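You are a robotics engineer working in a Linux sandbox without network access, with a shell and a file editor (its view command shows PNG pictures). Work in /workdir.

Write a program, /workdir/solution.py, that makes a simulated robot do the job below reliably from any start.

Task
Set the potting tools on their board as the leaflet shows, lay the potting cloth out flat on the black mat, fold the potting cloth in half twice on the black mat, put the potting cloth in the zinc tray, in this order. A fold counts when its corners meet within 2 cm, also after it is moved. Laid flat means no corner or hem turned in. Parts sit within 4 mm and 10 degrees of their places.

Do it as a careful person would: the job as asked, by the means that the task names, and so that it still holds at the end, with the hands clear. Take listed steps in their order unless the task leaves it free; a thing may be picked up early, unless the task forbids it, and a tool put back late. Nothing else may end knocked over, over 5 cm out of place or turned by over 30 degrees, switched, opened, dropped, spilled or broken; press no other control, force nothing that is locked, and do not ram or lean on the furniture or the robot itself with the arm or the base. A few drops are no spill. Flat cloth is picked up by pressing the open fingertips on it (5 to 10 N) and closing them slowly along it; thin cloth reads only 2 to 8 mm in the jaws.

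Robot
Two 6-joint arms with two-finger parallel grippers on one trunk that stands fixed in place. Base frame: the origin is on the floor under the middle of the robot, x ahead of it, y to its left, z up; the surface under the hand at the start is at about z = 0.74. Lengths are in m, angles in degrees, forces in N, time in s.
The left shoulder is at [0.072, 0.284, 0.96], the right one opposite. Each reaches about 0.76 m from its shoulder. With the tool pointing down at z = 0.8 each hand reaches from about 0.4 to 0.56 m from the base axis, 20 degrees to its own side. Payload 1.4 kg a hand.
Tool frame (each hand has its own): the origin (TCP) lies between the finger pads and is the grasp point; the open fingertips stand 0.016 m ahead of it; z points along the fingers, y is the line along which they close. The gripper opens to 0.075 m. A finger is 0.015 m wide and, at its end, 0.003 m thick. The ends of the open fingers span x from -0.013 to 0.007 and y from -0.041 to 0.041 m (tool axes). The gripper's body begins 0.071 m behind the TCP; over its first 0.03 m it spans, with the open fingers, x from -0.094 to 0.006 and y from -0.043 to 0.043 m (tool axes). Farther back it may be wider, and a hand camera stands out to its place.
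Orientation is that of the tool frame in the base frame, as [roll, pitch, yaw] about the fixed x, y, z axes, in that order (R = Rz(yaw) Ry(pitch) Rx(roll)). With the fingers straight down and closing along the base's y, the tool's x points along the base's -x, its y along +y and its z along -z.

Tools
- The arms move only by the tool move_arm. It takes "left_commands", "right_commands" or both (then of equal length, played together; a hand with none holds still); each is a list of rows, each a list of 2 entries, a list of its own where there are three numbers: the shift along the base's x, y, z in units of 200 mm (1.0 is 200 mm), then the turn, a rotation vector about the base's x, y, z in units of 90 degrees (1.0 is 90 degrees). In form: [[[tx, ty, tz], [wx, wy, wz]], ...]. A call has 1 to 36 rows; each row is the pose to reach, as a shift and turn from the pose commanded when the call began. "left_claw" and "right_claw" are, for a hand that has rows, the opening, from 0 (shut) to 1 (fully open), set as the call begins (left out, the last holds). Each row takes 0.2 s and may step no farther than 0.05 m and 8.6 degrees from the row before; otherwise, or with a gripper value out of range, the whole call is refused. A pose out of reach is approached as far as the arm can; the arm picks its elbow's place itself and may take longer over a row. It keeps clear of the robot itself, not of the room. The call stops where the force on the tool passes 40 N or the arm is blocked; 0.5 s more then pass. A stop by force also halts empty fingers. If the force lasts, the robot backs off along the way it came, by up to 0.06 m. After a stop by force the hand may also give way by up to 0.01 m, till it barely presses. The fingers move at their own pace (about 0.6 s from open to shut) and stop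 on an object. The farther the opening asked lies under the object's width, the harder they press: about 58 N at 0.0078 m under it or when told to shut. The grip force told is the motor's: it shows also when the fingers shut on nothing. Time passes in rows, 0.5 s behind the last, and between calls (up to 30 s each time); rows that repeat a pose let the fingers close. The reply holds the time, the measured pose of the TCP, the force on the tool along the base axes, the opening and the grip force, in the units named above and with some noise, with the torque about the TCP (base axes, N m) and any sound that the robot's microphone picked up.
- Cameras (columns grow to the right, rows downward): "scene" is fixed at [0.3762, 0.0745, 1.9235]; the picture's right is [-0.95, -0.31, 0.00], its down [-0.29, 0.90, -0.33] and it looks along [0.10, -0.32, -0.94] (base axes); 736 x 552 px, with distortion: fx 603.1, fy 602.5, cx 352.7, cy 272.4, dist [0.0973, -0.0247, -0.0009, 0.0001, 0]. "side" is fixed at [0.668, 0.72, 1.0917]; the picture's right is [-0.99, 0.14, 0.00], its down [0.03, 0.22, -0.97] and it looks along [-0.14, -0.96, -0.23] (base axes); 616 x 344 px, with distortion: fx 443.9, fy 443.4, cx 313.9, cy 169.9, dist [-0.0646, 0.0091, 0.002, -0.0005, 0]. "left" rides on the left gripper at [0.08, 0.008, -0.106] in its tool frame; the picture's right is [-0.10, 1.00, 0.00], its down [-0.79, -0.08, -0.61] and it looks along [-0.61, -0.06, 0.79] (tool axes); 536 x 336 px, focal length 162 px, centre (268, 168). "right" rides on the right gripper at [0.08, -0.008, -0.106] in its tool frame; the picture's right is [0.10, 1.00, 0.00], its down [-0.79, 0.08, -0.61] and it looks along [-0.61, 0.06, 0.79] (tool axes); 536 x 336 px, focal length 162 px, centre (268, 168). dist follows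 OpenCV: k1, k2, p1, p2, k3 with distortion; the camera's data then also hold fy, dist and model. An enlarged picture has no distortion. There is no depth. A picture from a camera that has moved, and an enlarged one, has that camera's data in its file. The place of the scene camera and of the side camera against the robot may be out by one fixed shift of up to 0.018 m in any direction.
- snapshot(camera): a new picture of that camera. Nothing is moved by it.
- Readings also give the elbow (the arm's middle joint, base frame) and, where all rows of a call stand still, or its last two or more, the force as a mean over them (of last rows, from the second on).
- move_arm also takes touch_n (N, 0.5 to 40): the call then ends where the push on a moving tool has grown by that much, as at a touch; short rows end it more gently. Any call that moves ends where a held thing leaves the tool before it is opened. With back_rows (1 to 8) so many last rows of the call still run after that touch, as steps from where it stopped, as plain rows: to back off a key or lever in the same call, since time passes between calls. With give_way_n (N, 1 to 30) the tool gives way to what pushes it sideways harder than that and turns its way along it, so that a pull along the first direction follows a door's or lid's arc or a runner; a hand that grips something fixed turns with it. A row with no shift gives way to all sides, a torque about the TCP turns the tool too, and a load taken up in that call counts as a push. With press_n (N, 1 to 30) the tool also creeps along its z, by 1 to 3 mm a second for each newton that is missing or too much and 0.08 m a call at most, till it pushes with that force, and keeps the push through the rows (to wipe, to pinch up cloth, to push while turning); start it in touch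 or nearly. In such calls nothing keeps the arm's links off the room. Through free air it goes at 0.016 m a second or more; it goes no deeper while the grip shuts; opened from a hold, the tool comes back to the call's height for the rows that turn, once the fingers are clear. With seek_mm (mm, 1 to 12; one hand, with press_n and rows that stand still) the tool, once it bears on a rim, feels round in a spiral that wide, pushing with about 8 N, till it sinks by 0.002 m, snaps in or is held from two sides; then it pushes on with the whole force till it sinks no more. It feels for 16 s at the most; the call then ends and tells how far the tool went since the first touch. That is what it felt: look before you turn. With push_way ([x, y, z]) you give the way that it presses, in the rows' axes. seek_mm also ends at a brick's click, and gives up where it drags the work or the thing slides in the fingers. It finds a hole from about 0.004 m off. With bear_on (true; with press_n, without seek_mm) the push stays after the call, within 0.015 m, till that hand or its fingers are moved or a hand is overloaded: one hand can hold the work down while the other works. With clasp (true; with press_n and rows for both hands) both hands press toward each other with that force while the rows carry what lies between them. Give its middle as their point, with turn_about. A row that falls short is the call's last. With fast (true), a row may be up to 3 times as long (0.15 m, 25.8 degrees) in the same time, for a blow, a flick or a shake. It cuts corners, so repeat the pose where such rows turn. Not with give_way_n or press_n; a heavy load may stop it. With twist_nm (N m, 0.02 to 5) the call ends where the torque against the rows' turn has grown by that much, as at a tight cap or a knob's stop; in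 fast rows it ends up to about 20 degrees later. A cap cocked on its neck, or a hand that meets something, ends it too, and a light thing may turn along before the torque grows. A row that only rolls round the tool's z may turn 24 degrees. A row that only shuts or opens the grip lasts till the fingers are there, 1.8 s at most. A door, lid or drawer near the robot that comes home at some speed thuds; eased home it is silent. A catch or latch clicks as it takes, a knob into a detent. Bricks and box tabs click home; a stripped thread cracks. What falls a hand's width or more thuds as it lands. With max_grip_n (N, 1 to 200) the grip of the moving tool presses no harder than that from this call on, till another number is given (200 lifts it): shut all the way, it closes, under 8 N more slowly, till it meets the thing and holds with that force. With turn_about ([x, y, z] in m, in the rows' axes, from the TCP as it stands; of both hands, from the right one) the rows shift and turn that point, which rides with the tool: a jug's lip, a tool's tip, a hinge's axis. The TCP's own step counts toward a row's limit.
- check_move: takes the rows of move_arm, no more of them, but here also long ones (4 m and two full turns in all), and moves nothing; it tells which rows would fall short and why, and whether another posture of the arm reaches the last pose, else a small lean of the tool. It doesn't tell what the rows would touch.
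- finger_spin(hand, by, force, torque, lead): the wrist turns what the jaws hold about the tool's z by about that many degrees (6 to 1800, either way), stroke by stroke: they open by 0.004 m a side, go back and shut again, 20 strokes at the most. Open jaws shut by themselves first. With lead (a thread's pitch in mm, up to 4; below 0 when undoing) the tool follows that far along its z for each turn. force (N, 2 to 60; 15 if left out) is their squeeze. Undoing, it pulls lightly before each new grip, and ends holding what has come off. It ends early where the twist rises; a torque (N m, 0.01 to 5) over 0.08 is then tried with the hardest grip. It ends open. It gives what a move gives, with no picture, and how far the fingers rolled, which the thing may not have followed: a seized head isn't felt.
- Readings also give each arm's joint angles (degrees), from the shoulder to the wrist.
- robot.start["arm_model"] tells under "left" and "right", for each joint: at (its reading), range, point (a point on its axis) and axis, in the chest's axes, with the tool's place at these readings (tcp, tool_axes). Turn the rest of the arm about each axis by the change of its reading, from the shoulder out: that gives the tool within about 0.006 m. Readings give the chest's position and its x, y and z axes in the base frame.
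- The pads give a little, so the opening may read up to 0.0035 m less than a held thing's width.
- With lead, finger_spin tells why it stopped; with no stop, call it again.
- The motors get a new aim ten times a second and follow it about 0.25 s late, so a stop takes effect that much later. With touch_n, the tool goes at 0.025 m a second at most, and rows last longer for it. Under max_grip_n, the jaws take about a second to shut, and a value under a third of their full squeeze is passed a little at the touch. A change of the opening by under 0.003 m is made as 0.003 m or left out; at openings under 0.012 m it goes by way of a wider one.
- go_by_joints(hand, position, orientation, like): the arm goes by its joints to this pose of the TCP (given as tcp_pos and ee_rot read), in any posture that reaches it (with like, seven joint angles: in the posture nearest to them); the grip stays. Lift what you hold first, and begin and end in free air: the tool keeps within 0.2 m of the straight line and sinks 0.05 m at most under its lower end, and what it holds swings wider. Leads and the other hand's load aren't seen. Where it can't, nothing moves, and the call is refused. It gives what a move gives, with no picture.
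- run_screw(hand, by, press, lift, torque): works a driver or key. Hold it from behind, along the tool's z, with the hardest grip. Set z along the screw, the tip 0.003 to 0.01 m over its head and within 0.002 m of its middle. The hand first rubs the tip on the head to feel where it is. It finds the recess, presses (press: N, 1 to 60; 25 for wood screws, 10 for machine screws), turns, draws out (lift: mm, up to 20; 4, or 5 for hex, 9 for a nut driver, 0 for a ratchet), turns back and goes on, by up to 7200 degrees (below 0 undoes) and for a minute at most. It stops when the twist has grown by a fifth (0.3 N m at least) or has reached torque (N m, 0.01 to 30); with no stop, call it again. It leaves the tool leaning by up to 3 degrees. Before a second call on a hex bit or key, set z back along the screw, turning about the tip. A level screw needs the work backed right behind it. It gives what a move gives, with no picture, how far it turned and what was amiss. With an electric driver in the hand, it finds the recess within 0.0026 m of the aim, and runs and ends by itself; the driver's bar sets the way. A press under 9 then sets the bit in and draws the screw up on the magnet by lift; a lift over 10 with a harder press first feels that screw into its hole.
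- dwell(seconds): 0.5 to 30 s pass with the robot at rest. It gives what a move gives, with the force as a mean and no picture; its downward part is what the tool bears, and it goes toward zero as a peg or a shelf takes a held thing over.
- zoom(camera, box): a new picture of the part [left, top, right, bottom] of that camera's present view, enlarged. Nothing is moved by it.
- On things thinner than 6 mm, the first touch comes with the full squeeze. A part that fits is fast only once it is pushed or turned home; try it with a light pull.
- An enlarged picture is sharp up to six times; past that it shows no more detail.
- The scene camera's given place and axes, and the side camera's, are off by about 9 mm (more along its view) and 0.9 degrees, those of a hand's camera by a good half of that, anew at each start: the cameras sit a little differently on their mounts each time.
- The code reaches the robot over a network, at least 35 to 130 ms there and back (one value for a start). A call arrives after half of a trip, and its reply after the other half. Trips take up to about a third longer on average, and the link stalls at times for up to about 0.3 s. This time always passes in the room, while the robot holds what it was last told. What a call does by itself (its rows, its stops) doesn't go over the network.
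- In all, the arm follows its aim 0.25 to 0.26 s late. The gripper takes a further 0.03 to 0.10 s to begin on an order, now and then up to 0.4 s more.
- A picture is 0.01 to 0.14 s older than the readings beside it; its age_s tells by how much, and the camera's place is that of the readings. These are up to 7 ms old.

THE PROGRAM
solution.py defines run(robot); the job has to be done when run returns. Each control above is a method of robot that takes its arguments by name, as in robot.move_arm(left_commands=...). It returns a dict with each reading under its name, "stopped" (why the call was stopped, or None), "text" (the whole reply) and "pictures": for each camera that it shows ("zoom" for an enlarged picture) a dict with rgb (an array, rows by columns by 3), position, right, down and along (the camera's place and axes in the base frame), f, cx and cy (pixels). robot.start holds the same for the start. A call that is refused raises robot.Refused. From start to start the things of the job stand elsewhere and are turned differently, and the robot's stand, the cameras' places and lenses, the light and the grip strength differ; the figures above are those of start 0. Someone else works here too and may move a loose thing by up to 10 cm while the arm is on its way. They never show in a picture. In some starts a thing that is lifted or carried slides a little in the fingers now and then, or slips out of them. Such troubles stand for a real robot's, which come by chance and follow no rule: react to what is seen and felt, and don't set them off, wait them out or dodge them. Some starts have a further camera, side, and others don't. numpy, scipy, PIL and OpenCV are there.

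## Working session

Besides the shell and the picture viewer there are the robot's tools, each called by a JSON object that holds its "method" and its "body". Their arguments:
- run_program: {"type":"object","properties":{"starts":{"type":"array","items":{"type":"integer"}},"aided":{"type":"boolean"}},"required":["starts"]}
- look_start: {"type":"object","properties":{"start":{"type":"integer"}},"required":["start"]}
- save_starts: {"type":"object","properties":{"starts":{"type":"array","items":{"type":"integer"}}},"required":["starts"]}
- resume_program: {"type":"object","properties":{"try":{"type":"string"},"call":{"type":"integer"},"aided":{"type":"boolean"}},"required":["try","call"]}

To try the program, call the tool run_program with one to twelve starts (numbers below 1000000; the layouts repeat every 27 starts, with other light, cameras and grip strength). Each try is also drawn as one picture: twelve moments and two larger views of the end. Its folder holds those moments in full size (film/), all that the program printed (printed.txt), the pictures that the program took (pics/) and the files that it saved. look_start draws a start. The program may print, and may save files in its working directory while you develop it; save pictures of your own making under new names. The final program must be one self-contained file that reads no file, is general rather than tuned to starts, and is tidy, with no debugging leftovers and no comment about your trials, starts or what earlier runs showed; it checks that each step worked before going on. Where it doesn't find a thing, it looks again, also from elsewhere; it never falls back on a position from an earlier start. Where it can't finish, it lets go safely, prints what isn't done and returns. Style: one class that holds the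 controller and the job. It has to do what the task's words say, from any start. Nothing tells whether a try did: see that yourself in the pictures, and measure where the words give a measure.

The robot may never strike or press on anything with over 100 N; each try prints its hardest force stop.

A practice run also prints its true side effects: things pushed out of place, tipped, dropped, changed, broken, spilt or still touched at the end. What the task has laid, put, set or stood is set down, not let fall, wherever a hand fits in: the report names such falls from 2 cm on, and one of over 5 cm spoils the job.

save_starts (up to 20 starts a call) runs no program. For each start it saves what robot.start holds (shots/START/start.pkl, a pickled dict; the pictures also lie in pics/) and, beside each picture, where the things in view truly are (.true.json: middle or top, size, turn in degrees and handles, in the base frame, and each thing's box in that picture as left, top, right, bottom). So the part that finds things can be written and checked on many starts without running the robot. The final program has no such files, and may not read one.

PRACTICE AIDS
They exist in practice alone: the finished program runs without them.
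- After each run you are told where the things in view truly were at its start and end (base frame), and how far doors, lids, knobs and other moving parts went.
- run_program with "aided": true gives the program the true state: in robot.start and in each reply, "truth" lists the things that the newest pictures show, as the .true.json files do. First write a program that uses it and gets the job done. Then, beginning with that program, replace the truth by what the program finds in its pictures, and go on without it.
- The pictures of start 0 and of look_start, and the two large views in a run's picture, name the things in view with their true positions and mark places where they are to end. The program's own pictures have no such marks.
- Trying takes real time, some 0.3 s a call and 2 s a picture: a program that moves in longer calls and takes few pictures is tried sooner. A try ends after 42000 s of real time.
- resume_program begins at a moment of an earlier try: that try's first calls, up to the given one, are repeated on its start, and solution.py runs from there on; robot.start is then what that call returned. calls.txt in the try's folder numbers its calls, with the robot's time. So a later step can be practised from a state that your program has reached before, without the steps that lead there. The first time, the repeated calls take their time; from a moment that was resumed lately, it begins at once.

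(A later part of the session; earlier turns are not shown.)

```bash
cd /workdir && cat > t103.py <<'E'
import re,glob
for f in sorted(glob.glob('runs/0[4-7]*/dev.txt')):
    out=[]
    for l in open(f):
        m=re.match(r'SMOOTH (\d+).*share ([\d.]+) flaw (\d+) astray (\d+) (\[.*?\]).* z (\[.*?\]) t (\d+)',l)
        if m and float(m[2])>.95: out.append((m[1],m[2],m[5],m[6],m[7]))
    if out:
        e=[o for o in out if max(eval(o[3]))>=12]
        print(f[5:-8],len(out),'first ear',' '.join(e[0]).replace(', ',' ') if e else None,'| last',' '.join(out[-1]).replace(', ',' '))
E
python t103.py; grep -h "^ITEMS" runs/078_*/dev.txt | cut -c1-420; sed -n '/^MOVE/h;/\[stop\] 768/{x;p;x}' runs/078_start54/dev.txt; grep -n "\[stop\] 768" -B12 runs/078_start54/dev.txt | cut -c1-170;  grep -n "\[stop\] 900" -B8 -A4 runs/078_start54/dev.txt | cut -c1-170
```

```text
045_start10 8 first ear None | last 028 1.009 [4 3 1 2] [1 4 1 2] 1935
045_start18 207 first ear 006 0.959 [2 0 13 36] [2 1 15 5] 1427 | last 313 1.003 [4 3 5 2] [1 15 1 1] 9464
045_start19 12 first ear 017 0.987 [4 10 2 2] [6 2 1 22] 2077 | last 031 0.998 [3 2 3 2] [9 2 1 24] 2386
045_start21 5 first ear 004 0.953 [14 2 3 12] [1 1 8 13] 954 | last 008 1.000 [3 3 3 3] [2 1 1 11] 1030
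045_start24 2 first ear None | last 005 1.005 [3 3 2 2] [1 1 1 1] 1279
045_start25 5 first ear None | last 013 1.004 [3 3 3 2] [1 1 1 1] 2004
045_start29 69 first ear 010 0.962 [1 22 3 18] [1 1 1 14] 1213 | last 175 1.010 [3 4 3 4] [1 1 1 1] 5640
045_start31 43 first ear None | last 080 1.016 [5 2 6 3] [1 1 1 1] 2644
050_start17 8 first ear 013 0.983 [3 3 19 2] [1 27 1 1] 598 | last 018 1.007 [4 4 21 2] [1 26 1 1] 700
055_start17 4 first ear 024 0.975 [2 3 18 2] [1 1 4 16] 919 | last 027 0.989 [3 2 13 3] [1 1 4 16] 980
055_start21 4 first ear None | last 016 0.957 [2 10 3 3] [1 1 1 1] 626
058_start24 1 first ear None | last 000 0.975 [3 2 10 2] [1 -1 -1 1] 387
059_start17 4 first ear None | last 010 1.009 [2 3 4 3] [2 1 1 1] 599
059_start18 1 first ear 017 0.952 [42 1 5 3] [3 13 4 1] 967 | last 017 0.952 [42 1 5 3] [3 13 4 1] 967
059_start21 1 first ear None | last 009 0.954 [14 2 20 3] [1 1 4 1] 470
059_start24 7 first ear None | last 011 1.010 [4 2 2 2] [3 1 1 1] 557
078_start54 44 first ear 007 0.982 [6 2 2 6] [0 14 14 2] 1478 | last 065 0.959 [53 2 2 3] [1 1 6 -1] 2840
078_start55 19 first ear 019 0.954 [1 12 2 2] [1 21 1 6] 1661 | last 050 0.957 [2 12 3 2] [1 21 1 3] 2346
078_start57 12 first ear 042 0.977 [2 3 25 1] [1 1 3 24] 2439 | last 058 0.969 [3 3 31 4] [-1 -1 1 25] 2951
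ITEMS ['[ 1.6 -1.2 -0.8] -0 tilt 0', '[ 0.  -0.2 -0.8] 171 tilt 0', '[ 0.7  1.6 -0.8] 2 tilt 0', '[ 1.2  0.1 -0.3] -0 tilt 0', '[ 0.2  0.1 -0.8] 1 tilt 0', '[ 1.2  0.4 -0.8] -0 tilt 0', '[ 0.2 -1.2 -0.8] -0 tilt 0', '[ 1.6  0.9 -0.8] -0 tilt 0', '[-5.  -1.9 -2.8] 1 tilt 3'] intr -0.000 -0.050 [ 0.116 -0.105  0.   ] [0. 0. 0.]
ITEMS ['[ 2.2 -2.6  1.2] 1 tilt 0', '[ 3.8 -0.6  1.2] -0 tilt 0', '[1.7 0.5 1.2] -0 tilt 0', '[ 2.  -1.4  0.7] 1 tilt 0', '[1.2 0.8 0.2] -1 tilt 0', '[2.2 0.8 0.2] -0 tilt 0', '[-0.8 -0.6 -0.8] -0 tilt 0', '[ 2.1  0.3 -0.8] -0 tilt 0', '[ 0.4  0.1 -0.8] -1 tilt 0'] intr 0.025 -0.031 [ 0.033 -0.068  0.   ] [0.01  0.022 0.   ]
ITEMS ['[-1.2  0.3  1.2] 1 tilt 0', '[-1.4 -0.9  1.2] 0 tilt 0', '[0.  0.1 0.2] 1 tilt 0', '[-0.8  0.7  0.7] 0 tilt 0', '[-0.2 -0.5  0.2] 0 tilt 0', '[ 0.9 -2.7  0.2] 0 tilt 0', '[ 3.4 -1.5  0.2] 0 tilt 0', '[ 1.1 -2.7 -0.8] 0 tilt 0', '[ 3.8 -3.1 -0.8] 0 tilt 0'] intr 0.018 -0.026 [-0.011 -0.035 -0.   ] [-0.022  0.08   0.   ]
MOVE red spade right seat cost 1.3 lean 8 h 0.802 to [ 0.5  -0.05] t 944
248-   again {'left': array([-33.4,  39.8,   0. ])}
249-   [short] 751 proached as far as the arm can: row 1 (row 1: the arm would meet the other arm; short by 0.027 m and 1.0 degrees) right_tcp_pos: [0.4296, -0.1595, 0.78
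250-   [short] 753 proached as far as the arm can: row 1 (row 1: the arm would meet the other arm; short by 0.036 m and 2.0 degrees) right_tcp_pos: [0.4296, -0.1595, 0.78
251-   [short] 755 proached as far as the arm can: row 1 (row 1: the arm would meet the other arm; short by 0.006 m and 0.0 degrees) right_tcp_pos: [0.4296, -0.1595, 0.78
252-   again {'left': array([-33.4,  38.7,   0. ])}
253-   [short] 757 proached as far as the arm can: row 1 (row 1: the arm would meet the other arm; short by 0.036 m and 5.0 degrees) right_tcp_pos: [0.4296, -0.1595, 0.78
254-   [short] 758 ached as far as the arm can: row 2 (row 2: the arm would meet the robot's body; short by 0.0 m and 0.0 degrees) right_tcp_pos: [0.43, -0.1601, 0.7859] 
255-   [short] 760 ached as far as the arm can: row 1 (row 1: the arm would meet the robot's body; short by 0.0 m and 0.0 degrees) right_tcp_pos: [0.43, -0.1602, 0.7859] 
256-   [short] 762 proached as far as the arm can: row 2 (row 2: the arm would meet the other arm; short by 0.013 m and 0.0 degrees) right_tcp_pos: [0.43, -0.1602, 0.7859
257-   pinch left lean 12 0.0 [[-33, 39, 247], [-32, 36, 244], [-31, 35, 244]]
258-   [short] 765 proached as far as the arm can: row 1 (row 1: the arm would meet the other arm; short by 0.016 m and 1.0 degrees) right_tcp_pos: [0.43, -0.1602, 0.7859
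259-   moved left scene [ 24. -27.] hem 0.0 worth -0.4 cost 121.6
260:   [stop] 768 stopped in row 1 (left hand): the arm was blocked (arm near the other 
333-ROUND 003_round share 0.52 {'left': '0.8', 'right': '1.0'} open 0.52 tshort [107, 131, 112, 157] z [9, 2, 18, 2] t 1251 n 880
334-   moved right scene [-1.  1.] hem 1.0 worth 1.5 cost 0.0
335-   corner dist [196, 313, 238, 73]
336-   pinch right lean 4 0.0026 [[-1, -1, 4], [-1, -1, 3], [-1, -3, 3]]
337-   moved left scene [ 0. -1.] hem 0.8 worth 1.5 cost 0.9
338-   [short] 896 proached as far as the arm can: row 9 (row 9: the arm would meet the other arm; short by 0.01 m and 1.0 degrees) right_tcp_pos: [0.4656, -0.3634, 0.779
339-   corner dist [217, 24, 260, 310]
340-   [short] 898 proached as far as the arm can: row 1 (row 1: the arm would meet the other arm; short by 0.006 m and 2.0 degrees) right_tcp_pos: [0.4656, -0.3634, 0.77
341:   [stop] 900 stopped in row 3 (left hand): the force on the tool passed its limit a
342-   [short] 908 proached as far as the arm can: row 1 (row 1: the arm would meet the other arm; short by 0.006 m and 0.0 degrees) right_tcp_pos: [0.4657, -0.3637, 0.77
343-   pinch left lean 20 0.0022 [[4, -1, 11], [3, 0, 9], [0, -2, 8]]
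344-   stretch 0.266 -> 0.416 0.386 0.0022 0.0026
345-   flip 0.028 1
```

```bash
cd /workdir
grep "SMOOTH 01[1-4]\|CHECKPOINT" runs/050_start17/dev.txt | cut -c1-170; ls runs/050_start17/*.pkl | grep ck; awk '{print}' runs/050_start17/calls.txt | grep -n " 59[5-9]\.\| 60[01]\." | cut -c1-100; python - <<'E'
import pickle
from vl import *
d=pickle.load(open('runs/050_start17/v_013_smooth.pkl','rb'));print(d['truth']['own_corners'],d['mat'][:3,3],d['tmat']['top'])
import glob
print(sorted(pickle.load(open(glob.glob('runs/050_start17/ck*')[0],'rb'))))
E
grep -n "def frame" -A6 exp/*.py | head -12; grep -n "def sidepic" -A8 exp/*.py | head; grep -n "def true_corners" -A3 exp/*lib.py
```

```text
CHECKPOINT begin call 60 clock 116.2
SMOOTH 011_smooth share 0.943 flaw 49 astray 55 [2, 3, 49, 2] [4, 25, 28, 0] [4, 19, 7, 7] [13, 12] open 0.94 tshort [7, 66, 41, 7] z [0, 5, 1, 0] t 560
SMOOTH 012_smooth share 0.958 flaw 49 astray 23 [3, 5, 49, 3] [9, 22, 33, 1] [7, 19, 2, -1] [12, 8] open 0.96 tshort [8, 72, 35, 3] z [1, 5, 1, 1] t 581
SMOOTH 013_smooth share 0.983 flaw 19 astray 28 [3, 3, 19, 2] [4, 2, 1, 2] [2, 18, 1, 1] [5, 12] open 0.99 tshort [6, 58, 19, 2] z [1, 27, 1, 1] t 598
SMOOTH 014_smooth share 0.993 flaw 22 astray 12 [3, 13, 22, 2] [13, 1, 2, 2] [3, 3, 0, 2] [1, 5] open 0.99 tshort [6, 40, 22, 5] z [1, 27, 1, 1] t 622
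runs/050_start17/ck_60.pkl
321:321 598.1 s move_arm
322:322 598.2 s snapshot
323:323 598.5 s zoom
[[0.646, -0.239, 0.743], [0.625, 0.077, 0.769], [0.27, 0.097, 0.743], [0.278, -0.277, 0.743]] [ 0.4731 -0.0423  0.742 ] [0.486, -0.05, 0.742]
['_n', '_pos', 'aim', 'aim_lost', 'band', 'board', 'decoys', 'errors', 'gains', 'ground', 'handled', 'heap', 'homes', 'keep', 'mat', 'poses', 'rolls', 'scene', 'scene_pose', 'seated', 'sense', 'tip_miss', 'tray']
exp/devhead.py:52:def frame(im, label=''):
exp/devhead.py-53-    im = np.ascontiguousarray(im); cv2.putText(im, str(label), (4, 16), 0, .55, (255, 255, 0), 1)
exp/devhead.py-54-    Image.fromarray(im).save('f_%03d.png' % len(FRAMES)); FRAMES.append(label)
exp/clib.py:49:def sidepic(j,label,p,half=.2):
exp/clib.py-50-    if 'side' in j.gains:
exp/clib.py-51-        c=camera_of(j.robot.snapshot(camera='side')['pictures']['side']);frame(cv2.resize(j.picture('side',box_round(c,box_corners(p,half),0)).rgb,None,fx=.8,fy=.8),label)
exp/clib.py-52-def crease_fold(j,pts,along,L,ends,way,gap=.035,drag=.04,swing=0):
exp/clib.py-53-    axes={}
exp/clib.py-54-    for h,p in pts.items():
exp/clib.py-55-        T,c=j.pinch_pose(h,p,along,gap,.05);log(h,'cost',c);j.travel(h,shifted(T,.06*UP),gap,still=0)
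exp/clib.py-56-        ok=j.pinch(h,T,gap);axes[h]=T[:3,:3]
exp/clib.py-57-        if not ok: return
exp/clib.py:11:def true_corners(j): return np.array(j.robot.truth['potting cloth']['own_corners'])
exp/clib.py-12-def top(j,label=''):
exp/clib.py-13-    if not hasattr(j,'backdrop'): j.backdrop=None
exp/clib.py-14-    v=j.look_at_cloth();t=j.robot.truth['potting cloth'];C=true_corners(j)
```

```bash
cd /workdir && python - <<'E'
from ed import *
sub('src/p_cloth.py','''        self.trail = [{h: self.tip(h) for h in poses}]  # DEV
        angles =''','''        self.press(poses, gap, force)

    def press(self, poses, gap, force):
        """Presses down the fingertips that stand at these poses."""
        self.trail = [{h: self.tip(h) for h in poses}]  # DEV
        angles =''')
sub('src/p_cloth.py','''    def pinch(self, poses, gap, lift=0.025, within=0.01, force=7):
        """Presses the open fingertips on the cloth and shuts them slowly; tells whether they hold cloth."""
        self.touch_down(poses, gap, force, within)
        for grip in (6, 25):
            self.work_jaws(poses, 0, max_grip_n=grip, **self.push(poses, force))
''','''    def gather(self, hands):
        """Shuts the pressing fingers slowly along the cloth."""
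        for grip in (6, 25):
            self.work_jaws(hands, 0, max_grip_n=grip, **self.push(hands, PINCH_FORCE))

    def pinch(self, poses, gap, lift=0.025, within=0.01):
        """Pinches the cloth up with one or both hands; tells whether they hold it."""
        self.touch_down(poses, gap, PINCH_FORCE, within)
        self.gather(poses)
''')
sub('src/e_cloth_vision.py','TOW_HEIGHT = 0.035','TOW_HEIGHT, PINCH_FORCE = 0.035, 7')
E
cat > exp/tlib.py <<'E'
class Corner:
    def __init__(s,j,i):
        s.j,s.i=j,i;s.find()
    def find(s):
        j=s.j;v=j.cloth_in_sight();st=squareness(v);C=true_corners(j)[s.i,:2]+offset(j);Q=hem_corners(v);k=np.linalg.norm(Q-C,axis=1).argmin()
        s.v,s.st,s.k,s.c=v,st,k,Q[k];s.out=unit(Q[k]-Q.mean(0));return s
    def at(s,d,gap):
        j=s.j;best=min(((c.min(),h,T[c.argmin()]) for h in HANDS for T,c in [j.pinch_options(h,s.c-s.out*d,heading(s.out),gap,.1)]),key=lambda o:o[0]);s.hand=best[1];return best[2]
    def tell(s,tag):
        j=s.j;h=getattr(s,'hand',None);ims=[]
        if h and not j.parked(h):
            T=s.at(.03,.05);a=T[:3,0]*[1,1,0];j.follow({h:[shifted(T,.05*UP),shifted(T,.05*UP+.07*a),shifted(T,.02*UP+.07*a)]},.03)
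            r=j.zoom_on(h,box_corners(np.r_[s.c-.035*s.out,MAT_Z+.01],[.04,.04,.012])).rgb;j.follow({h:[shifted(j.where(h),.05*UP)]},still=0)
            frame(cv2.resize(r,(300,220),interpolation=cv2.INTER_AREA),'%d %s'%(s.i,tag))
        s.find();C=true_corners(j)[s.i];d=C[:2]+offset(j)-s.c
        log(s.i,tag,'in %d side %d z %d missing %d'%(-d@s.out*1e3,d@across(s.out)*1e3,C[2]*1e3-742,s.st.missing[s.k]*1e3),np.round(s.st.short*1e3).astype(int),tshort(j))
    def sweep(s,gap,outer=.007,start=.05):
        j=s.j;T=s.at(outer+gap/2,gap);h=s.hand;S=shifted(T,lift_to(-s.out*(start-outer),0.))
        j.travel(h,shifted(S,.05*UP),gap,still=1);j.follow({h:[shifted(S,.008*UP)]},.02);j.settle(h,shifted(S,.006*UP),.002,2)
        j.follow({h:[shifted(T,.006*UP)]},.012);j.settle(h,shifted(T,.005*UP),.002,2);j.follow({h:[shifted(T,.001*UP)]},.006,free=False);j.press({h:T},gap,7);return T
    def up(s,gap): s.j.let_go([s.hand],gap)
E
cat > exp/t1.py <<'E'
def run(robot):
    j=restore_from(robot,'/workdir/runs/050_start17/ck_60.pkl');guarded(body,j);times(j)
def body(j):
    c=Corner(j,1);c.at(.03,.05);j.travel(c.hand,shifted(c.at(.03,.05),.07*UP),.05);c.tell('start')
    c.sweep(.05,start=.06);c.up(.05);c.tell('ironed')
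    c.sweep(.05);j.gather([c.hand]);c.up(.03);c.tell('pinched')
    c.sweep(.02);c.up(.02);c.tell('ironed')
    c=Corner(j,2);c.sweep(.05,start=.02);j.gather([c.hand]);c.up(.03);c.tell('pinched')
    c.sweep(.02);c.up(.02);c.tell('ironed')
    c=Corner(j,3);c.sweep(.05,start=.02);j.work_jaws([c.hand],.02,2,**j.push([c.hand],7));c.up(.02);c.tell('part')
E
./mk.sh clib ilib plib slib tlib t1; grep -n " 62[0-3]\." runs/050_start17/calls.txt
```

```text
333:333 621.7 s move_arm
334:334 621.8 s snapshot
335:335 622.1 s zoom
```

{"method": "resume_program", "body": {"try": "050_start17", "call": 333, "aided": true}}

```text
start 17: the program ran to its end; ended at 809 s after 127 calls; force stops 0; side effects: none; picture: runs/079_start17/film.png
truly, at the start (base frame, m): tool board middle [0.461, 0.298, 0.751], turned -112.0 degrees; red mini spade middle [0.61, -0.527, 0.753], turned 103.0 degrees; yellow mini rake middle [0.453, -0.564, 0.754], turned 103.0 degrees; blue mini brush middle [0.663, -0.517, 0.753], turned 103.0 degrees; purple mini dibber middle [0.505, -0.552, 0.753], turned 103.0 degrees; white mini fork middle [0.558, -0.538, 0.753], turned 103.0 degrees; squeeze bottle middle [0.565, -0.403, 0.807], turned 13.0 degrees; air blower middle [0.637, -0.387, 0.8], turned 13.0 degrees; sealed powder tub middle [0.493, -0.42, 0.767], turned 13.0 degrees; twine spool middle [0.421, -0.436, 0.769], turned 13.0 degrees; potting cloth middle [0.507, -0.035, 0.765], its own corners [[0.425, 0.06, 0.743], [0.491, -0.026, 0.743], [0.563, -0.165, 0.743], [0.447, 0.042, 0.751]], 19% lying open; black mat top [0.486, -0.05, 0.742], turned -90.0 degrees; kit tray top [0.548, -0.494, 0.744], turned 13.0 degrees; zinc tray middle [0.548, -0.494, 0.748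], turned 13.0 degrees
truly, at the end (base frame, m): tool board middle [0.469, 0.31, 0.751], turned -114.0 degrees; red mini spade middle [0.61, -0.527, 0.753], turned 103.0 degrees; yellow mini rake middle [0.453, -0.564, 0.754], turned 103.0 degrees; blue mini brush middle [0.663, -0.517, 0.753], turned 103.0 degrees; purple mini dibber middle [0.505, -0.552, 0.753], turned 103.0 degrees; white mini fork middle [0.558, -0.538, 0.753], turned 103.0 degrees; squeeze bottle middle [0.565, -0.403, 0.807], turned 13.0 degrees; air blower middle [0.637, -0.387, 0.8], turned 13.0 degrees; sealed powder tub middle [0.493, -0.42, 0.767], turned 13.0 degrees; twine spool middle [0.421, -0.436, 0.769], turned 13.0 degrees; potting cloth middle [0.459, -0.037, 0.743], its own corners [[0.649, -0.221, 0.743], [0.635, 0.149, 0.755], [0.272, 0.148, 0.743], [0.28, -0.22, 0.743]], 100% lying open; black mat top [0.486, -0.05, 0.742], turned -90.0 degrees; kit tray top [0.548, -0.494, 0.744], turned 13.0 degrees
```

```bash
cd /workdir; grep -v "board share" runs/079_start17/dev.txt | cut -c1-200; python fg.py runs/079_start17 4
```

```text
   tray moved [-2.5  2.5]
1 start in 35 side -6 z 27 missing 21 [3 3 0 2] open 0.99 tshort [6, 40, 22, 5] z [1, 27, 1, 1]
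   tray moved [ 2.5 -2.5]
1 ironed in 16 side -4 z 23 missing 4 [ 3  8 -2  2] open 0.99 tshort [6, 26, 10, 5] z [1, 23, 1, 1]
   tray moved [-2.5  2.5]
1 pinched in 14 side -1 z 4 missing 2 [ 0 12 11  0] open 0.99 tshort [3, 12, 16, 3] z [1, 4, 1, 1]
   tray moved [0. 0.]
1 ironed in 9 side -2 z 14 missing 3 [-1  4 -1  0] open 1.00 tshort [3, 9, 10, 3] z [1, 14, 1, 1]
   tray moved [ 2.5 -2.5]
2 pinched in 14 side -11 z 1 missing 3 [ 3  8 23 11] open 0.96 tshort [7, 11, 30, 19] z [1, 14, 1, 1]
2 ironed in 5 side -10 z 1 missing 3 [4 7 9 1] open 0.98 tshort [7, 11, 19, 5] z [1, 14, 1, 1]
   tray moved [-2.5  2.5]
3 part in 8 side -6 z 1 missing 2 [4 1 4 4] open 1.00 tshort [7, 6, 13, 8] z [1, 13, 1, 1]
real {'snapshot': 7, 'zoom': 10, 'go_by_joints': 11, 'move_arm': 131, 'move_armP': 44} cpu 5
```

View /workdir/tmp/m.png

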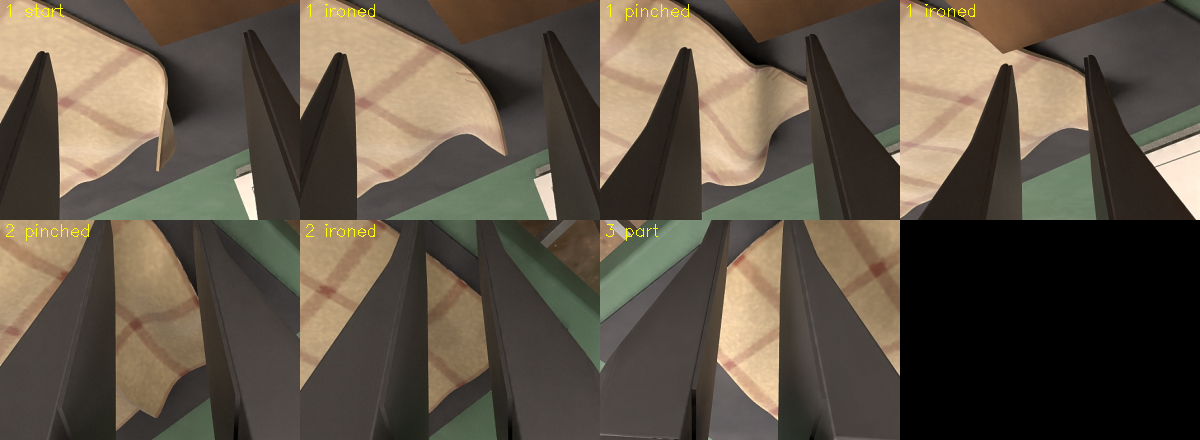

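```bash
cd /workdir
cat > t104.py <<'E'
import re,glob,numpy as np
for f in sorted(glob.glob('runs/05[59]*/dev.txt')+glob.glob('runs/078*/dev.txt')):
    D=[];done=0
    for l in open(f):
        if 'corner dist' in l: D.append(eval(l.split('dist')[1]))
        m=re.match(r'SMOOTH (\d+).*share ([\d.]+).* z (\[.*?\]) t (\d+)',l)
        if m and float(m[2])>.93 and len(D)>done+3:
            done=len(D);A=np.array(D);print(f[5:-8],len(D),m[3],[[(int(i),int(A[i,k])) for i in np.flatnonzero(A[:,k]<45)] for k in range(4)])
E
python t104.py | sed 's/, /,/g'
cat > exp/t1.py <<'E'
def run(robot):
    j=restore_from(robot,'/workdir/runs/050_start17/ck_60.pkl');guarded(body,j);times(j)
def body(j):
    c=Corner(j,1)
    c.sweep(.05,start=.06);j.gather([c.hand]);c.up(.03);c.find();c.sweep(.02);c.up(.02);c.tell('p+i')
    for k in range(2):
        c.sweep(.028,.005,.03);j.gather([c.hand]);log(j.gap(c.hand));c.up(.02);c.tell('narrow')
        c.sweep(.014,.006,.015);c.up(.014);c.tell('ironed')
        if true_corners(j)[1,2]<.748: break
E
sed -i 's/T=s.at(.03,.05);a=T\[:3,0\]\*\[1,1,0\];j.follow({h:\[shifted(T,.05\*UP),shifted(T,.05\*UP+.07\*a),shifted(T,.02\*UP+.07\*a)\]},.03)/T=s.at(.03,.05);a=T[:3,0]*[1,1,0];j.follow({h:[shifted(T,.05*UP),shifted(T,.05*UP+.07*a),shifted(T,.02*UP+.07*a)]},.03,claws={h:.075})/' exp/tlib.py; ./mk.sh clib ilib plib slib tlib t1
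```

```text
055_start17 15 [1,1,9,15] [[(2,31),(3,42),(11,25)],[(4,37),(12,22)],[],[(0,23),(2,34)]]
055_start21 11 [1,19,1,1] [[],[],[],[(1,29),(5,14),(6,25),(7,43),(9,43)]]
055_start24 7 [1,1,1,1] [[(5,39)],[(2,22)],[],[]]
059_start17 13 [4,1,1,1] [[],[(3,28)],[(6,18)],[(0,29)]]
059_start18 24 [2,12,5,1] [[(7,36),(12,31)],[(4,33),(13,38)],[],[(1,31),(7,35)]]
059_start21 9 [1,1,4,1] [[(5,36)],[],[],[(1,34),(6,39)]]
059_start24 10 [2,1,1,-1] [[],[],[],[]]
078_start54 13 [0,14,14,2] [[(1,35)],[(8,24)],[],[]]
078_start54 20 [3,12,2,0] [[(1,35)],[(8,24)],[],[]]
078_start54 24 [-1,13,4,2] [[(1,35)],[(8,24)],[],[]]
078_start55 18 [1,22,1,3] [[(15,43)],[(8,39),(12,15)],[(3,29)],[(1,25),(5,15)]]
078_start55 22 [1,27,1,3] [[(15,43)],[(8,39),(12,15)],[(3,29)],[(1,25),(5,15)]]
078_start57 32 [3,1,2,1] [[(18,25)],[(26,24)],[(3,44),(24,29),(25,42)],[(0,23),(9,38),(24,34),(25,31)]]
078_start57 43 [1,1,3,24] [[(18,25)],[(26,24),(33,16)],[(3,44),(24,29),(25,42)],[(0,23),(9,38),(24,34),(25,31),(36,28)]]
078_start57 52 [1,1,3,25] [[(18,25),(51,39)],[(26,24),(33,16)],[(3,44),(24,29),(25,42)],[(0,23),(9,38),(24,34),(25,31),(36,28),(43,35),(50,33)]]
```

{"method": "resume_program", "body": {"try": "050_start17", "call": 333, "aided": true}}

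```text
start 17: the program ran to its end; ended at 741 s after 77 calls; force stops 0; side effects: none; picture: runs/080_start17/film.png
truly, at the start (base frame, m): tool board middle [0.461, 0.298, 0.751], turned -112.0 degrees; red mini spade middle [0.61, -0.527, 0.753], turned 103.0 degrees; yellow mini rake middle [0.453, -0.564, 0.754], turned 103.0 degrees; blue mini brush middle [0.663, -0.517, 0.753], turned 103.0 degrees; purple mini dibber middle [0.505, -0.552, 0.753], turned 103.0 degrees; white mini fork middle [0.558, -0.538, 0.753], turned 103.0 degrees; squeeze bottle middle [0.565, -0.403, 0.807], turned 13.0 degrees; air blower middle [0.637, -0.387, 0.8], turned 13.0 degrees; sealed powder tub middle [0.493, -0.42, 0.767], turned 13.0 degrees; twine spool middle [0.421, -0.436, 0.769], turned 13.0 degrees; potting cloth middle [0.507, -0.035, 0.765], its own corners [[0.425, 0.06, 0.743], [0.491, -0.026, 0.743], [0.563, -0.165, 0.743], [0.447, 0.042, 0.751]], 19% lying open; black mat top [0.486, -0.05, 0.742], turned -90.0 degrees; kit tray top [0.548, -0.494, 0.744], turned 13.0 degrees; zinc tray middle [0.548, -0.494, 0.748], turned 13.0 degrees
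truly, at the end (base frame, m): tool board middle [0.469, 0.31, 0.751], turned -114.0 degrees; red mini spade middle [0.61, -0.527, 0.753], turned 103.0 degrees; yellow mini rake middle [0.453, -0.564, 0.754], turned 103.0 degrees; blue mini brush middle [0.663, -0.517, 0.753], turned 103.0 degrees; purple mini dibber middle [0.505, -0.552, 0.753], turned 103.0 degrees; white mini fork middle [0.558, -0.538, 0.753], turned 103.0 degrees; squeeze bottle middle [0.565, -0.403, 0.807], turned 13.0 degrees; air blower middle [0.637, -0.387, 0.8], turned 13.0 degrees; sealed powder tub middle [0.493, -0.42, 0.767], turned 13.0 degrees; twine spool middle [0.421, -0.436, 0.769], turned 13.0 degrees; potting cloth middle [0.489, -0.051, 0.743], its own corners [[0.681, -0.234, 0.743], [0.632, 0.122, 0.743], [0.3, 0.133, 0.743], [0.307, -0.239, 0.743]], 98% lying open; black mat top [0.486, -0.05, 0.742], turned -90.0 degrees; kit tray top [0.548, -0.494, 0.744], turned 13.0 degrees
```

```bash
cd /workdir; grep -v "board share\|tray moved" runs/080_start17/dev.txt | cut -c1-200; python fg.py runs/080_start17 5
```

```text
1 p+i in 40 side 12 z 1 missing 35 [-1  0  2  1] open 1.00 tshort [3, 16, 43, 4] z [1, 1, 1, 1]
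0.0
1 narrow in 41 side 12 z 1 missing 35 [-2 -1  4  1] open 0.98 tshort [2, 16, 45, 4] z [1, 1, 1, 1]
1 ironed in 42 side 11 z 1 missing 35 [-2 -1  3  1] open 0.98 tshort [2, 17, 44, 4] z [1, 1, 1, 1]
real {'snapshot': 3, 'zoom': 4, 'go_by_joints': 6, 'move_arm': 91, 'move_armP': 25} cpu 2
```

View /workdir/tmp/m.png

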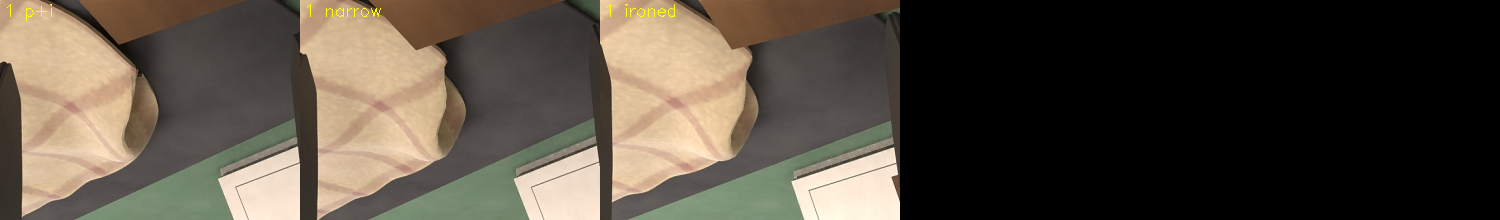

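```bash
cd /workdir && cat >> exp/tlib.py <<'E'
    def slant(s,gap,outer=.007):
        j=s.j;T=s.at(outer+gap/2,gap);h=s.hand;P=[shifted(T,lift_to(-s.out*a,z)) for a,z in ((.04,.045),(.036,.025),(.016,.016),(.002,.008))]
        j.travel(h,P[0],gap,still=1);j.follow({h:P[1:]},.012);j.settle(h,shifted(T,.006*UP),.002,2);j.follow({h:[shifted(T,.001*UP)]},.006,free=False);j.press({h:T},gap,7);return T
    def cure(s,gap,outer,reopen):
        j=s.j;s.slant(gap,outer);j.gather([s.hand]);log('   gap',j.gap(s.hand));j.work_jaws([s.hand],reopen,2,**j.push([s.hand],7));s.up(reopen)
E
cat > exp/t1.py <<'E'
def run(robot):
    j=restore_from(robot,'/workdir/runs/050_start17/ck_60.pkl');guarded(body,j);times(j)
def body(j):
    c=Corner(j,1)
    c.cure(.05,.007,.048);c.tell('wide')
    c.cure(.028,.005,.028);c.tell('narrow')
    if true_corners(j)[1,2]>.748: c.cure(.036,.005,.034);c.tell('middle')
E
./mk.sh clib ilib plib slib tlib t1
```

```text
(no output)
```

{"method": "resume_program", "body": {"try": "050_start17", "call": 333, "aided": true}}

```text
start 17: the program ran to its end; ended at 692 s after 44 calls; force stops 0; side effects: none; picture: runs/081_start17/film.png
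truly, at the start (base frame, m): tool board middle [0.461, 0.298, 0.751], turned -112.0 degrees; red mini spade middle [0.61, -0.527, 0.753], turned 103.0 degrees; yellow mini rake middle [0.453, -0.564, 0.754], turned 103.0 degrees; blue mini brush middle [0.663, -0.517, 0.753], turned 103.0 degrees; purple mini dibber middle [0.505, -0.552, 0.753], turned 103.0 degrees; white mini fork middle [0.558, -0.538, 0.753], turned 103.0 degrees; squeeze bottle middle [0.565, -0.403, 0.807], turned 13.0 degrees; air blower middle [0.637, -0.387, 0.8], turned 13.0 degrees; sealed powder tub middle [0.493, -0.42, 0.767], turned 13.0 degrees; twine spool middle [0.421, -0.436, 0.769], turned 13.0 degrees; potting cloth middle [0.507, -0.035, 0.765], its own corners [[0.425, 0.06, 0.743], [0.491, -0.026, 0.743], [0.563, -0.165, 0.743], [0.447, 0.042, 0.751]], 19% lying open; black mat top [0.486, -0.05, 0.742], turned -90.0 degrees; kit tray top [0.548, -0.494, 0.744], turned 13.0 degrees; zinc tray middle [0.548, -0.494, 0.748], turned 13.0 degrees
truly, at the end (base frame, m): tool board middle [0.469, 0.31, 0.751], turned -114.0 degrees; red mini spade middle [0.61, -0.527, 0.753], turned 103.0 degrees; yellow mini rake middle [0.453, -0.564, 0.754], turned 103.0 degrees; blue mini brush middle [0.663, -0.517, 0.753], turned 103.0 degrees; purple mini dibber middle [0.505, -0.552, 0.753], turned 103.0 degrees; white mini fork middle [0.558, -0.538, 0.753], turned 103.0 degrees; squeeze bottle middle [0.565, -0.403, 0.807], turned 13.0 degrees; air blower middle [0.637, -0.387, 0.8], turned 13.0 degrees; sealed powder tub middle [0.493, -0.42, 0.767], turned 13.0 degrees; twine spool middle [0.421, -0.436, 0.769], turned 13.0 degrees; potting cloth middle [0.487, -0.053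, 0.744], its own corners [[0.679, -0.235, 0.743], [0.62, 0.11, 0.743], [0.3, 0.131, 0.743], [0.306, -0.241, 0.743]], 98% lying open; black mat top [0.486, -0.05, 0.742], turned -90.0 degrees; kit tray top [0.548, -0.494, 0.744], turned 13.0 degrees
```

```bash
cd /workdir; grep -v "board share\|tray moved" runs/081_start17/dev.txt | cut -c1-200; python fg.py runs/081_start17 5
```

```text
   gap 0.0025
1 wide in 50 side 11 z 1 missing 43 [-1  0  6  1] open 0.98 tshort [3, 23, 53, 4] z [1, 1, 1, 1]
   gap 0.0
1 narrow in 55 side 11 z 1 missing 46 [-1  0  6  1] open 0.98 tshort [3, 26, 55, 4] z [1, 1, 1, 1]
real {'snapshot': 3, 'zoom': 4, 'go_by_joints': 4, 'move_arm': 44, 'move_armP': 24} cpu 2
```

View /workdir/tmp/m.png

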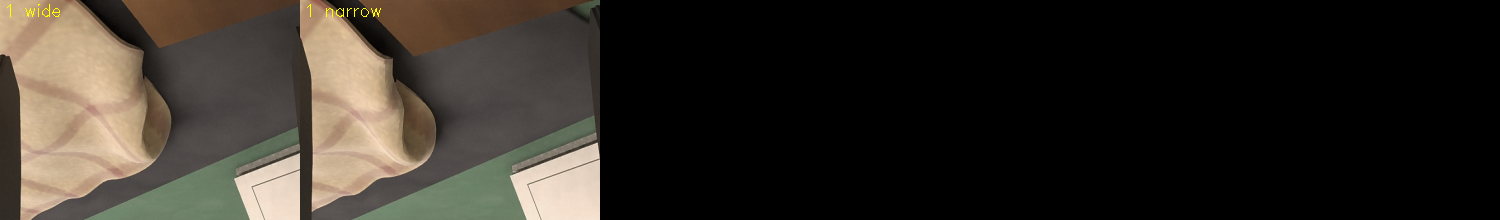

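```bash
cd /workdir
sed -n '894,903p' runs/078_start54/calls.txt; grep "\[stop\] 900\|\[short\] 89[68]" runs/078_start54/dev.txt; sed -n 1,94p src/h_plan.py; cat exp/devhead.py | sed -n 1,50p
```

```text
894 1281.4 s move_arm
895 1282.2 s go_by_joints
896 1283.3 s move_arm
897 1284.3 s move_arm
898 1285.2 s move_arm
899 1288.6 s move_arm
900 1289.8 s move_arm
901 1290.7 s go_by_joints
902 1291.4 s move_arm
903 1292.8 s go_by_joints
   [short] 896 proached as far as the arm can: row 9 (row 9: the arm would meet the other arm; short by 0.01 m and 1.0 degrees) right_tcp_pos: [0.4656, -0.3634, 0.7792] right_ee_rot: [179.4, -0.8, -177.6] right_ft_f
   [short] 898 proached as far as the arm can: row 1 (row 1: the arm would meet the other arm; short by 0.006 m and 2.0 degrees) right_tcp_pos: [0.4656, -0.3634, 0.7792] right_ee_rot: [179.4, -0.8, -177.6] right_ft_
   [stop] 900 stopped in row 3 (left hand): the force on the tool passed its limit a

    # ------------------------------------------------------------ keeping clear

    def solids(self, skip=()):
        found = {"platform": [solid(pose(p=PLATFORM[0]), PLATFORM[1])]}
        found["table"] = [solid(pose(p=[0, 0, TABLE_Z - 0.1]), (3, 3, 0.1))]
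        found.update(self.furniture(), **self.item_solids(), heap=self.heap)
        return [s for name, parts in found.items() if name not in skip for s in parts]

    def furniture(self):
        F = self.table_frame()
        rim = [solid(self.tray @ pose(p=[*(TRAY_HALF * side), 0]), (*np.where(side, 0.002, TRAY_HALF), TRAY_RIM))
               for side in ((1, 0), (-1, 0), (0, 1), (0, -1))]
        return {"board": [solid(shifted(self.board, -UP * 0.02), (*BOARD_HALF, 0.02))], "tray": rim,
                "leaflet": [solid(F @ pose(turn([0, 0.55, 0]), [0.38, 0.335, 0.1]), (0.06, 0.25, 0.17))],
                "wall": [solid(F @ pose(p=[0.97, 0, 0]), (0.5, 3, 3))]}

    def item_solids(self):
        return {item.name: [solid(self.poses[item.name] @ s.T, s.half, s.radius) for s in item.solids] for item in KIT if item.name in self.poses}

    def clearance(self, hand, T, q, gap, skip=(), load=None):
        """Least distance of an arm, at true tool poses T with angles q, from the things round it and the other arm."""
        balls = hand_balls(gap) if load is None else np.vstack([hand_balls(gap), load])
        centres, solids = placed(T, balls[:, :3]), self.solids(skip)
        links, link_radii = arm_balls(hand, q)
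        least = np.minimum(least_distance(solids, centres, balls[:, 3]), least_distance(solids, links, link_radii))
        if OTHER[hand] not in skip:
            other = OTHER[hand]
            theirs = hand_balls(self.gap(other))[::3]
            others, other_radii = arm_balls(other, self.motor_angles(other))
            others = np.vstack([others, apply(self.where(other), theirs[:, :3]), SHOULDER[other], SHOULDER[other] - 0.06 * UP])
            other_radii = np.r_[other_radii, theirs[:, 3] + 0.01, 0.06, 0.06]
            mine, radii = np.concatenate([centres[:, ::3], links], 1), np.r_[balls[::3, 3] + 0.01, link_radii]
            for centre, radius in zip(others, other_radii):
                least = np.minimum(least, (np.linalg.norm(mine - centre, axis=2) - radii).min(1) - radius)
        foot = solid(pose(p=SHOULDER[hand] - 0.05 * UP), (0, 0, 0.1), 0.055)
        return np.minimum(least, least_distance([foot], centres, balls[:, 3]))

    def pose_quality(self, hand, T, gap, skip=(), load=None):
        """Joint slack and clearance for true tool poses; poses out of reach get no clearance."""
        q, slack = self.angles_for(hand, T)
        room, ok = np.full(len(T), -1.0), slack > 0.02
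        if ok.any():
            room[ok] = self.clearance(hand, T[ok], q[ok], gap, skip, load)
        return slack, room

    def way_to(self, hand, goal, gap=0.0, load=None, skip=()):
        """Joint path to these motor angles, by way of a raised posture where the direct way is not clear."""
        start, width = self.motor_angles(hand), max(gap, self.gap(hand))

        def room(route):
            q = np.concatenate([np.linspace(a, b, int(np.abs(b - a).max() / 0.04) + 2) for a, b in zip(route, route[1:])])
            T = np.array([true_pose(hand, self.errors[hand], x, 0.0) for x in q])
            clear = self.clearance(hand, T, q, width, skip, load)
            from_start, to_goal = (np.linalg.norm(T[:, :3, 3] - T[i, :3, 3], axis=1) for i in (0, -1))
            wanted = np.minimum(0.03, np.minimum(clear[0] - 0.004 + 0.1 * from_start, clear[-1] - 0.004 + 0.1 * to_goal))
            return (clear - wanted).min()

        def raised(q, by):
            return np.clip(q - by * np.array([0, 1.0, 0.2, -0.8, 0, 0]), JOINT_LOW + 0.05, JOINT_HIGH - 0.05)

        def folded(q):
            return np.r_[q[0], PARKED[1:4] - [0.25, 0, 0.25], PARKED[4], q[5]]

        routes = [[start, goal]] + [[start, raised((start + goal) / 2, by), goal] for by in (0.2, 0.45)]
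        routes += [[start, raised(start, by), raised(goal, by), goal] for by in (0.2, 0.45)]
        routes += [[start, raised(start, 0.25), folded(start), folded(goal), raised(goal, 0.25), goal]]
        route = next((r for r in routes if room(r) >= 0), None) or max(routes, key=room)
        return [q for a, b in zip(route, route[1:]) for q in self.swing(hand, b, a)]

    def travel(self, hand, T, gap=None, load=None, skip=(), **options):
        """Takes an arm clear of everything to a tool pose, setting its opening on the way."""
        path = self.way_to(hand, self.angles_for(hand, T)[0], gap or 0.0, load, skip)
        return self.play({hand: path}, None if gap is None else {hand: gap}, free=True, **options)

    def park(self, hands=HANDS):
        """Folds arms out to their sides, clear of the table and of the scene camera's view."""
        for group in [hands] + 2 * [[h] for h in hands]:
            paths = {h: self.swing(h, PARKED) if self.mat is None else self.way_to(h, PARKED) for h in group if not self.parked(h)}
            if paths:
                self.play(paths, free=True)

    def parked(self, hand):
        return np.abs(self.motor_angles(hand) - PARKED).max() < 0.1

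    def arms_apart(self, poses, gap=0.01):
        """Least distance between the two arms at these tool poses (n x 4 x 4 for each)."""
        balls, sets = hand_balls(gap)[::2], []
        for h in HANDS:
            links, radii = arm_balls(h, self.angles_for(h, poses[h])[0])
            sets.append(np.concatenate([placed(poses[h], balls[:, :3]), links], 1))
        radii, (a, b) = np.r_[balls[:, 3] + 0.004, radii], sets
        squares = (a ** 2).sum(2)[:, :, None] + (b ** 2).sum(2)[:, None] - 2 * a @ b.transpose(0, 2, 1)
        return (np.sqrt(np.maximum(squares, 0)) - radii[:, None] - radii).min((1, 2))


import pickle, time, glob, os
from PIL import Image
np.set_printoptions(precision=3, suppress=True, linewidth=200)
LOG = open('dev.txt', 'w')
def log(*a):
    print(*a, file=LOG); LOG.flush()
def slim(cam):
    return {k: v for k, v in vars(cam).items() if k not in ('image', 'tones', 'maps')}
def things(r):
    return {t['name']: t for t in r['truth']}
class Counted:
    def __init__(s, robot):
        s._cap = [3200]; s._r = robot; s.start = robot.start; s.Refused = robot.Refused; s.n = 0; s.real = {}; s.truth = {t['name']: t for t in robot.start.get('truth', [])}
    def __getattr__(s, k):
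        f = getattr(s._r, k)
        def g(**a):
            s.n += 1
            t0 = time.time(); r = f(**a); key = k + ('P' if 'press_n' in a else ''); s.real[key] = s.real.get(key, 0) + time.time() - t0
            if r.get('clock',0)>getattr(s,'_cap',[1e9])[0]: s._cap[0]+=60;raise TimeoutError
            if r.get('truth'): s.truth.update({t['name']: t for t in r['truth']})
            if r.get('stopped'): log('   [stop]', s.n, r['stopped'][:70])
            if 'short' in r.get('text',''): i=r['text'].index('short');log('   [short]',s.n,r['text'][max(0,i-80):i+120].replace('\n',' '))
            return r
        return g
def ck_key(r): return 'ck_%.1f_%.3f_%.3f' % (r['clock'], r['left_tcp_pos'][0], r['right_tcp_pos'][1])
def checkpoint(j, name=''):
    j.reading = j.robot.dwell(seconds=0.5)
    d = {k: v for k, v in vars(j).items() if k not in ('robot', 'reading', 'sightings')}
    d['_n'] = j.robot.n; d['_pos'] = (j.reading['clock'], j.reading['left_tcp_pos'], j.reading['right_tcp_pos'])
    pickle.dump(d, open('ck_%d.pkl' % j.robot.n, 'wb')); log('CHECKPOINT', name, 'call', j.robot.n, 'clock', j.reading['clock'])
def restore(robot):
    r = robot.start; best = None
    for f in sorted(glob.glob('/workdir/runs/*/ck_*.pkl'))[::-1][:400]:
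        d = pickle.load(open(f, 'rb')); c, l, rr = d['_pos']
        e = abs(c - r['clock']) * .01 + norm(np.subtract(l, r['left_tcp_pos'])) + norm(np.subtract(rr, r['right_tcp_pos']))
        if best is None or e < best[0]: best = (e, d, f)
        if e < 3e-4: break
    log('restored', best[2], best[0])
    j = PottingJob.__new__(PottingJob); vars(j).update(best[1]); j.robot = Counted(robot); j.robot.n = j._n; j.reading = r
    j.aim_lost=dict.fromkeys(HANDS,True);vars(j).setdefault('rolls',{});vars(j).setdefault('handled',set())
    if j.band['left'].ndim==1: j.band={h:np.tile(FRICTION_BAND,(2,1)) for h in HANDS}
    return j
def ortho_view(cam, T, half, res):
    xs = np.arange(-half, half, res) + res / 2
    X, Y = np.meshgrid(xs, xs[::-1]); return sample(cam.rgb, project(cam, apply(T, np.stack([X, Y, 0 * X], -1))))
def box_round(cam, P, margin=8):
    u = project(cam, P); lo = u.min(0) - margin; hi = u.max(0) + margin; h, w = cam.rgb.shape[:2]
    return [max(0, lo[0]), max(0, lo[1]), min(w, hi[0]), min(h, hi[1])]
```

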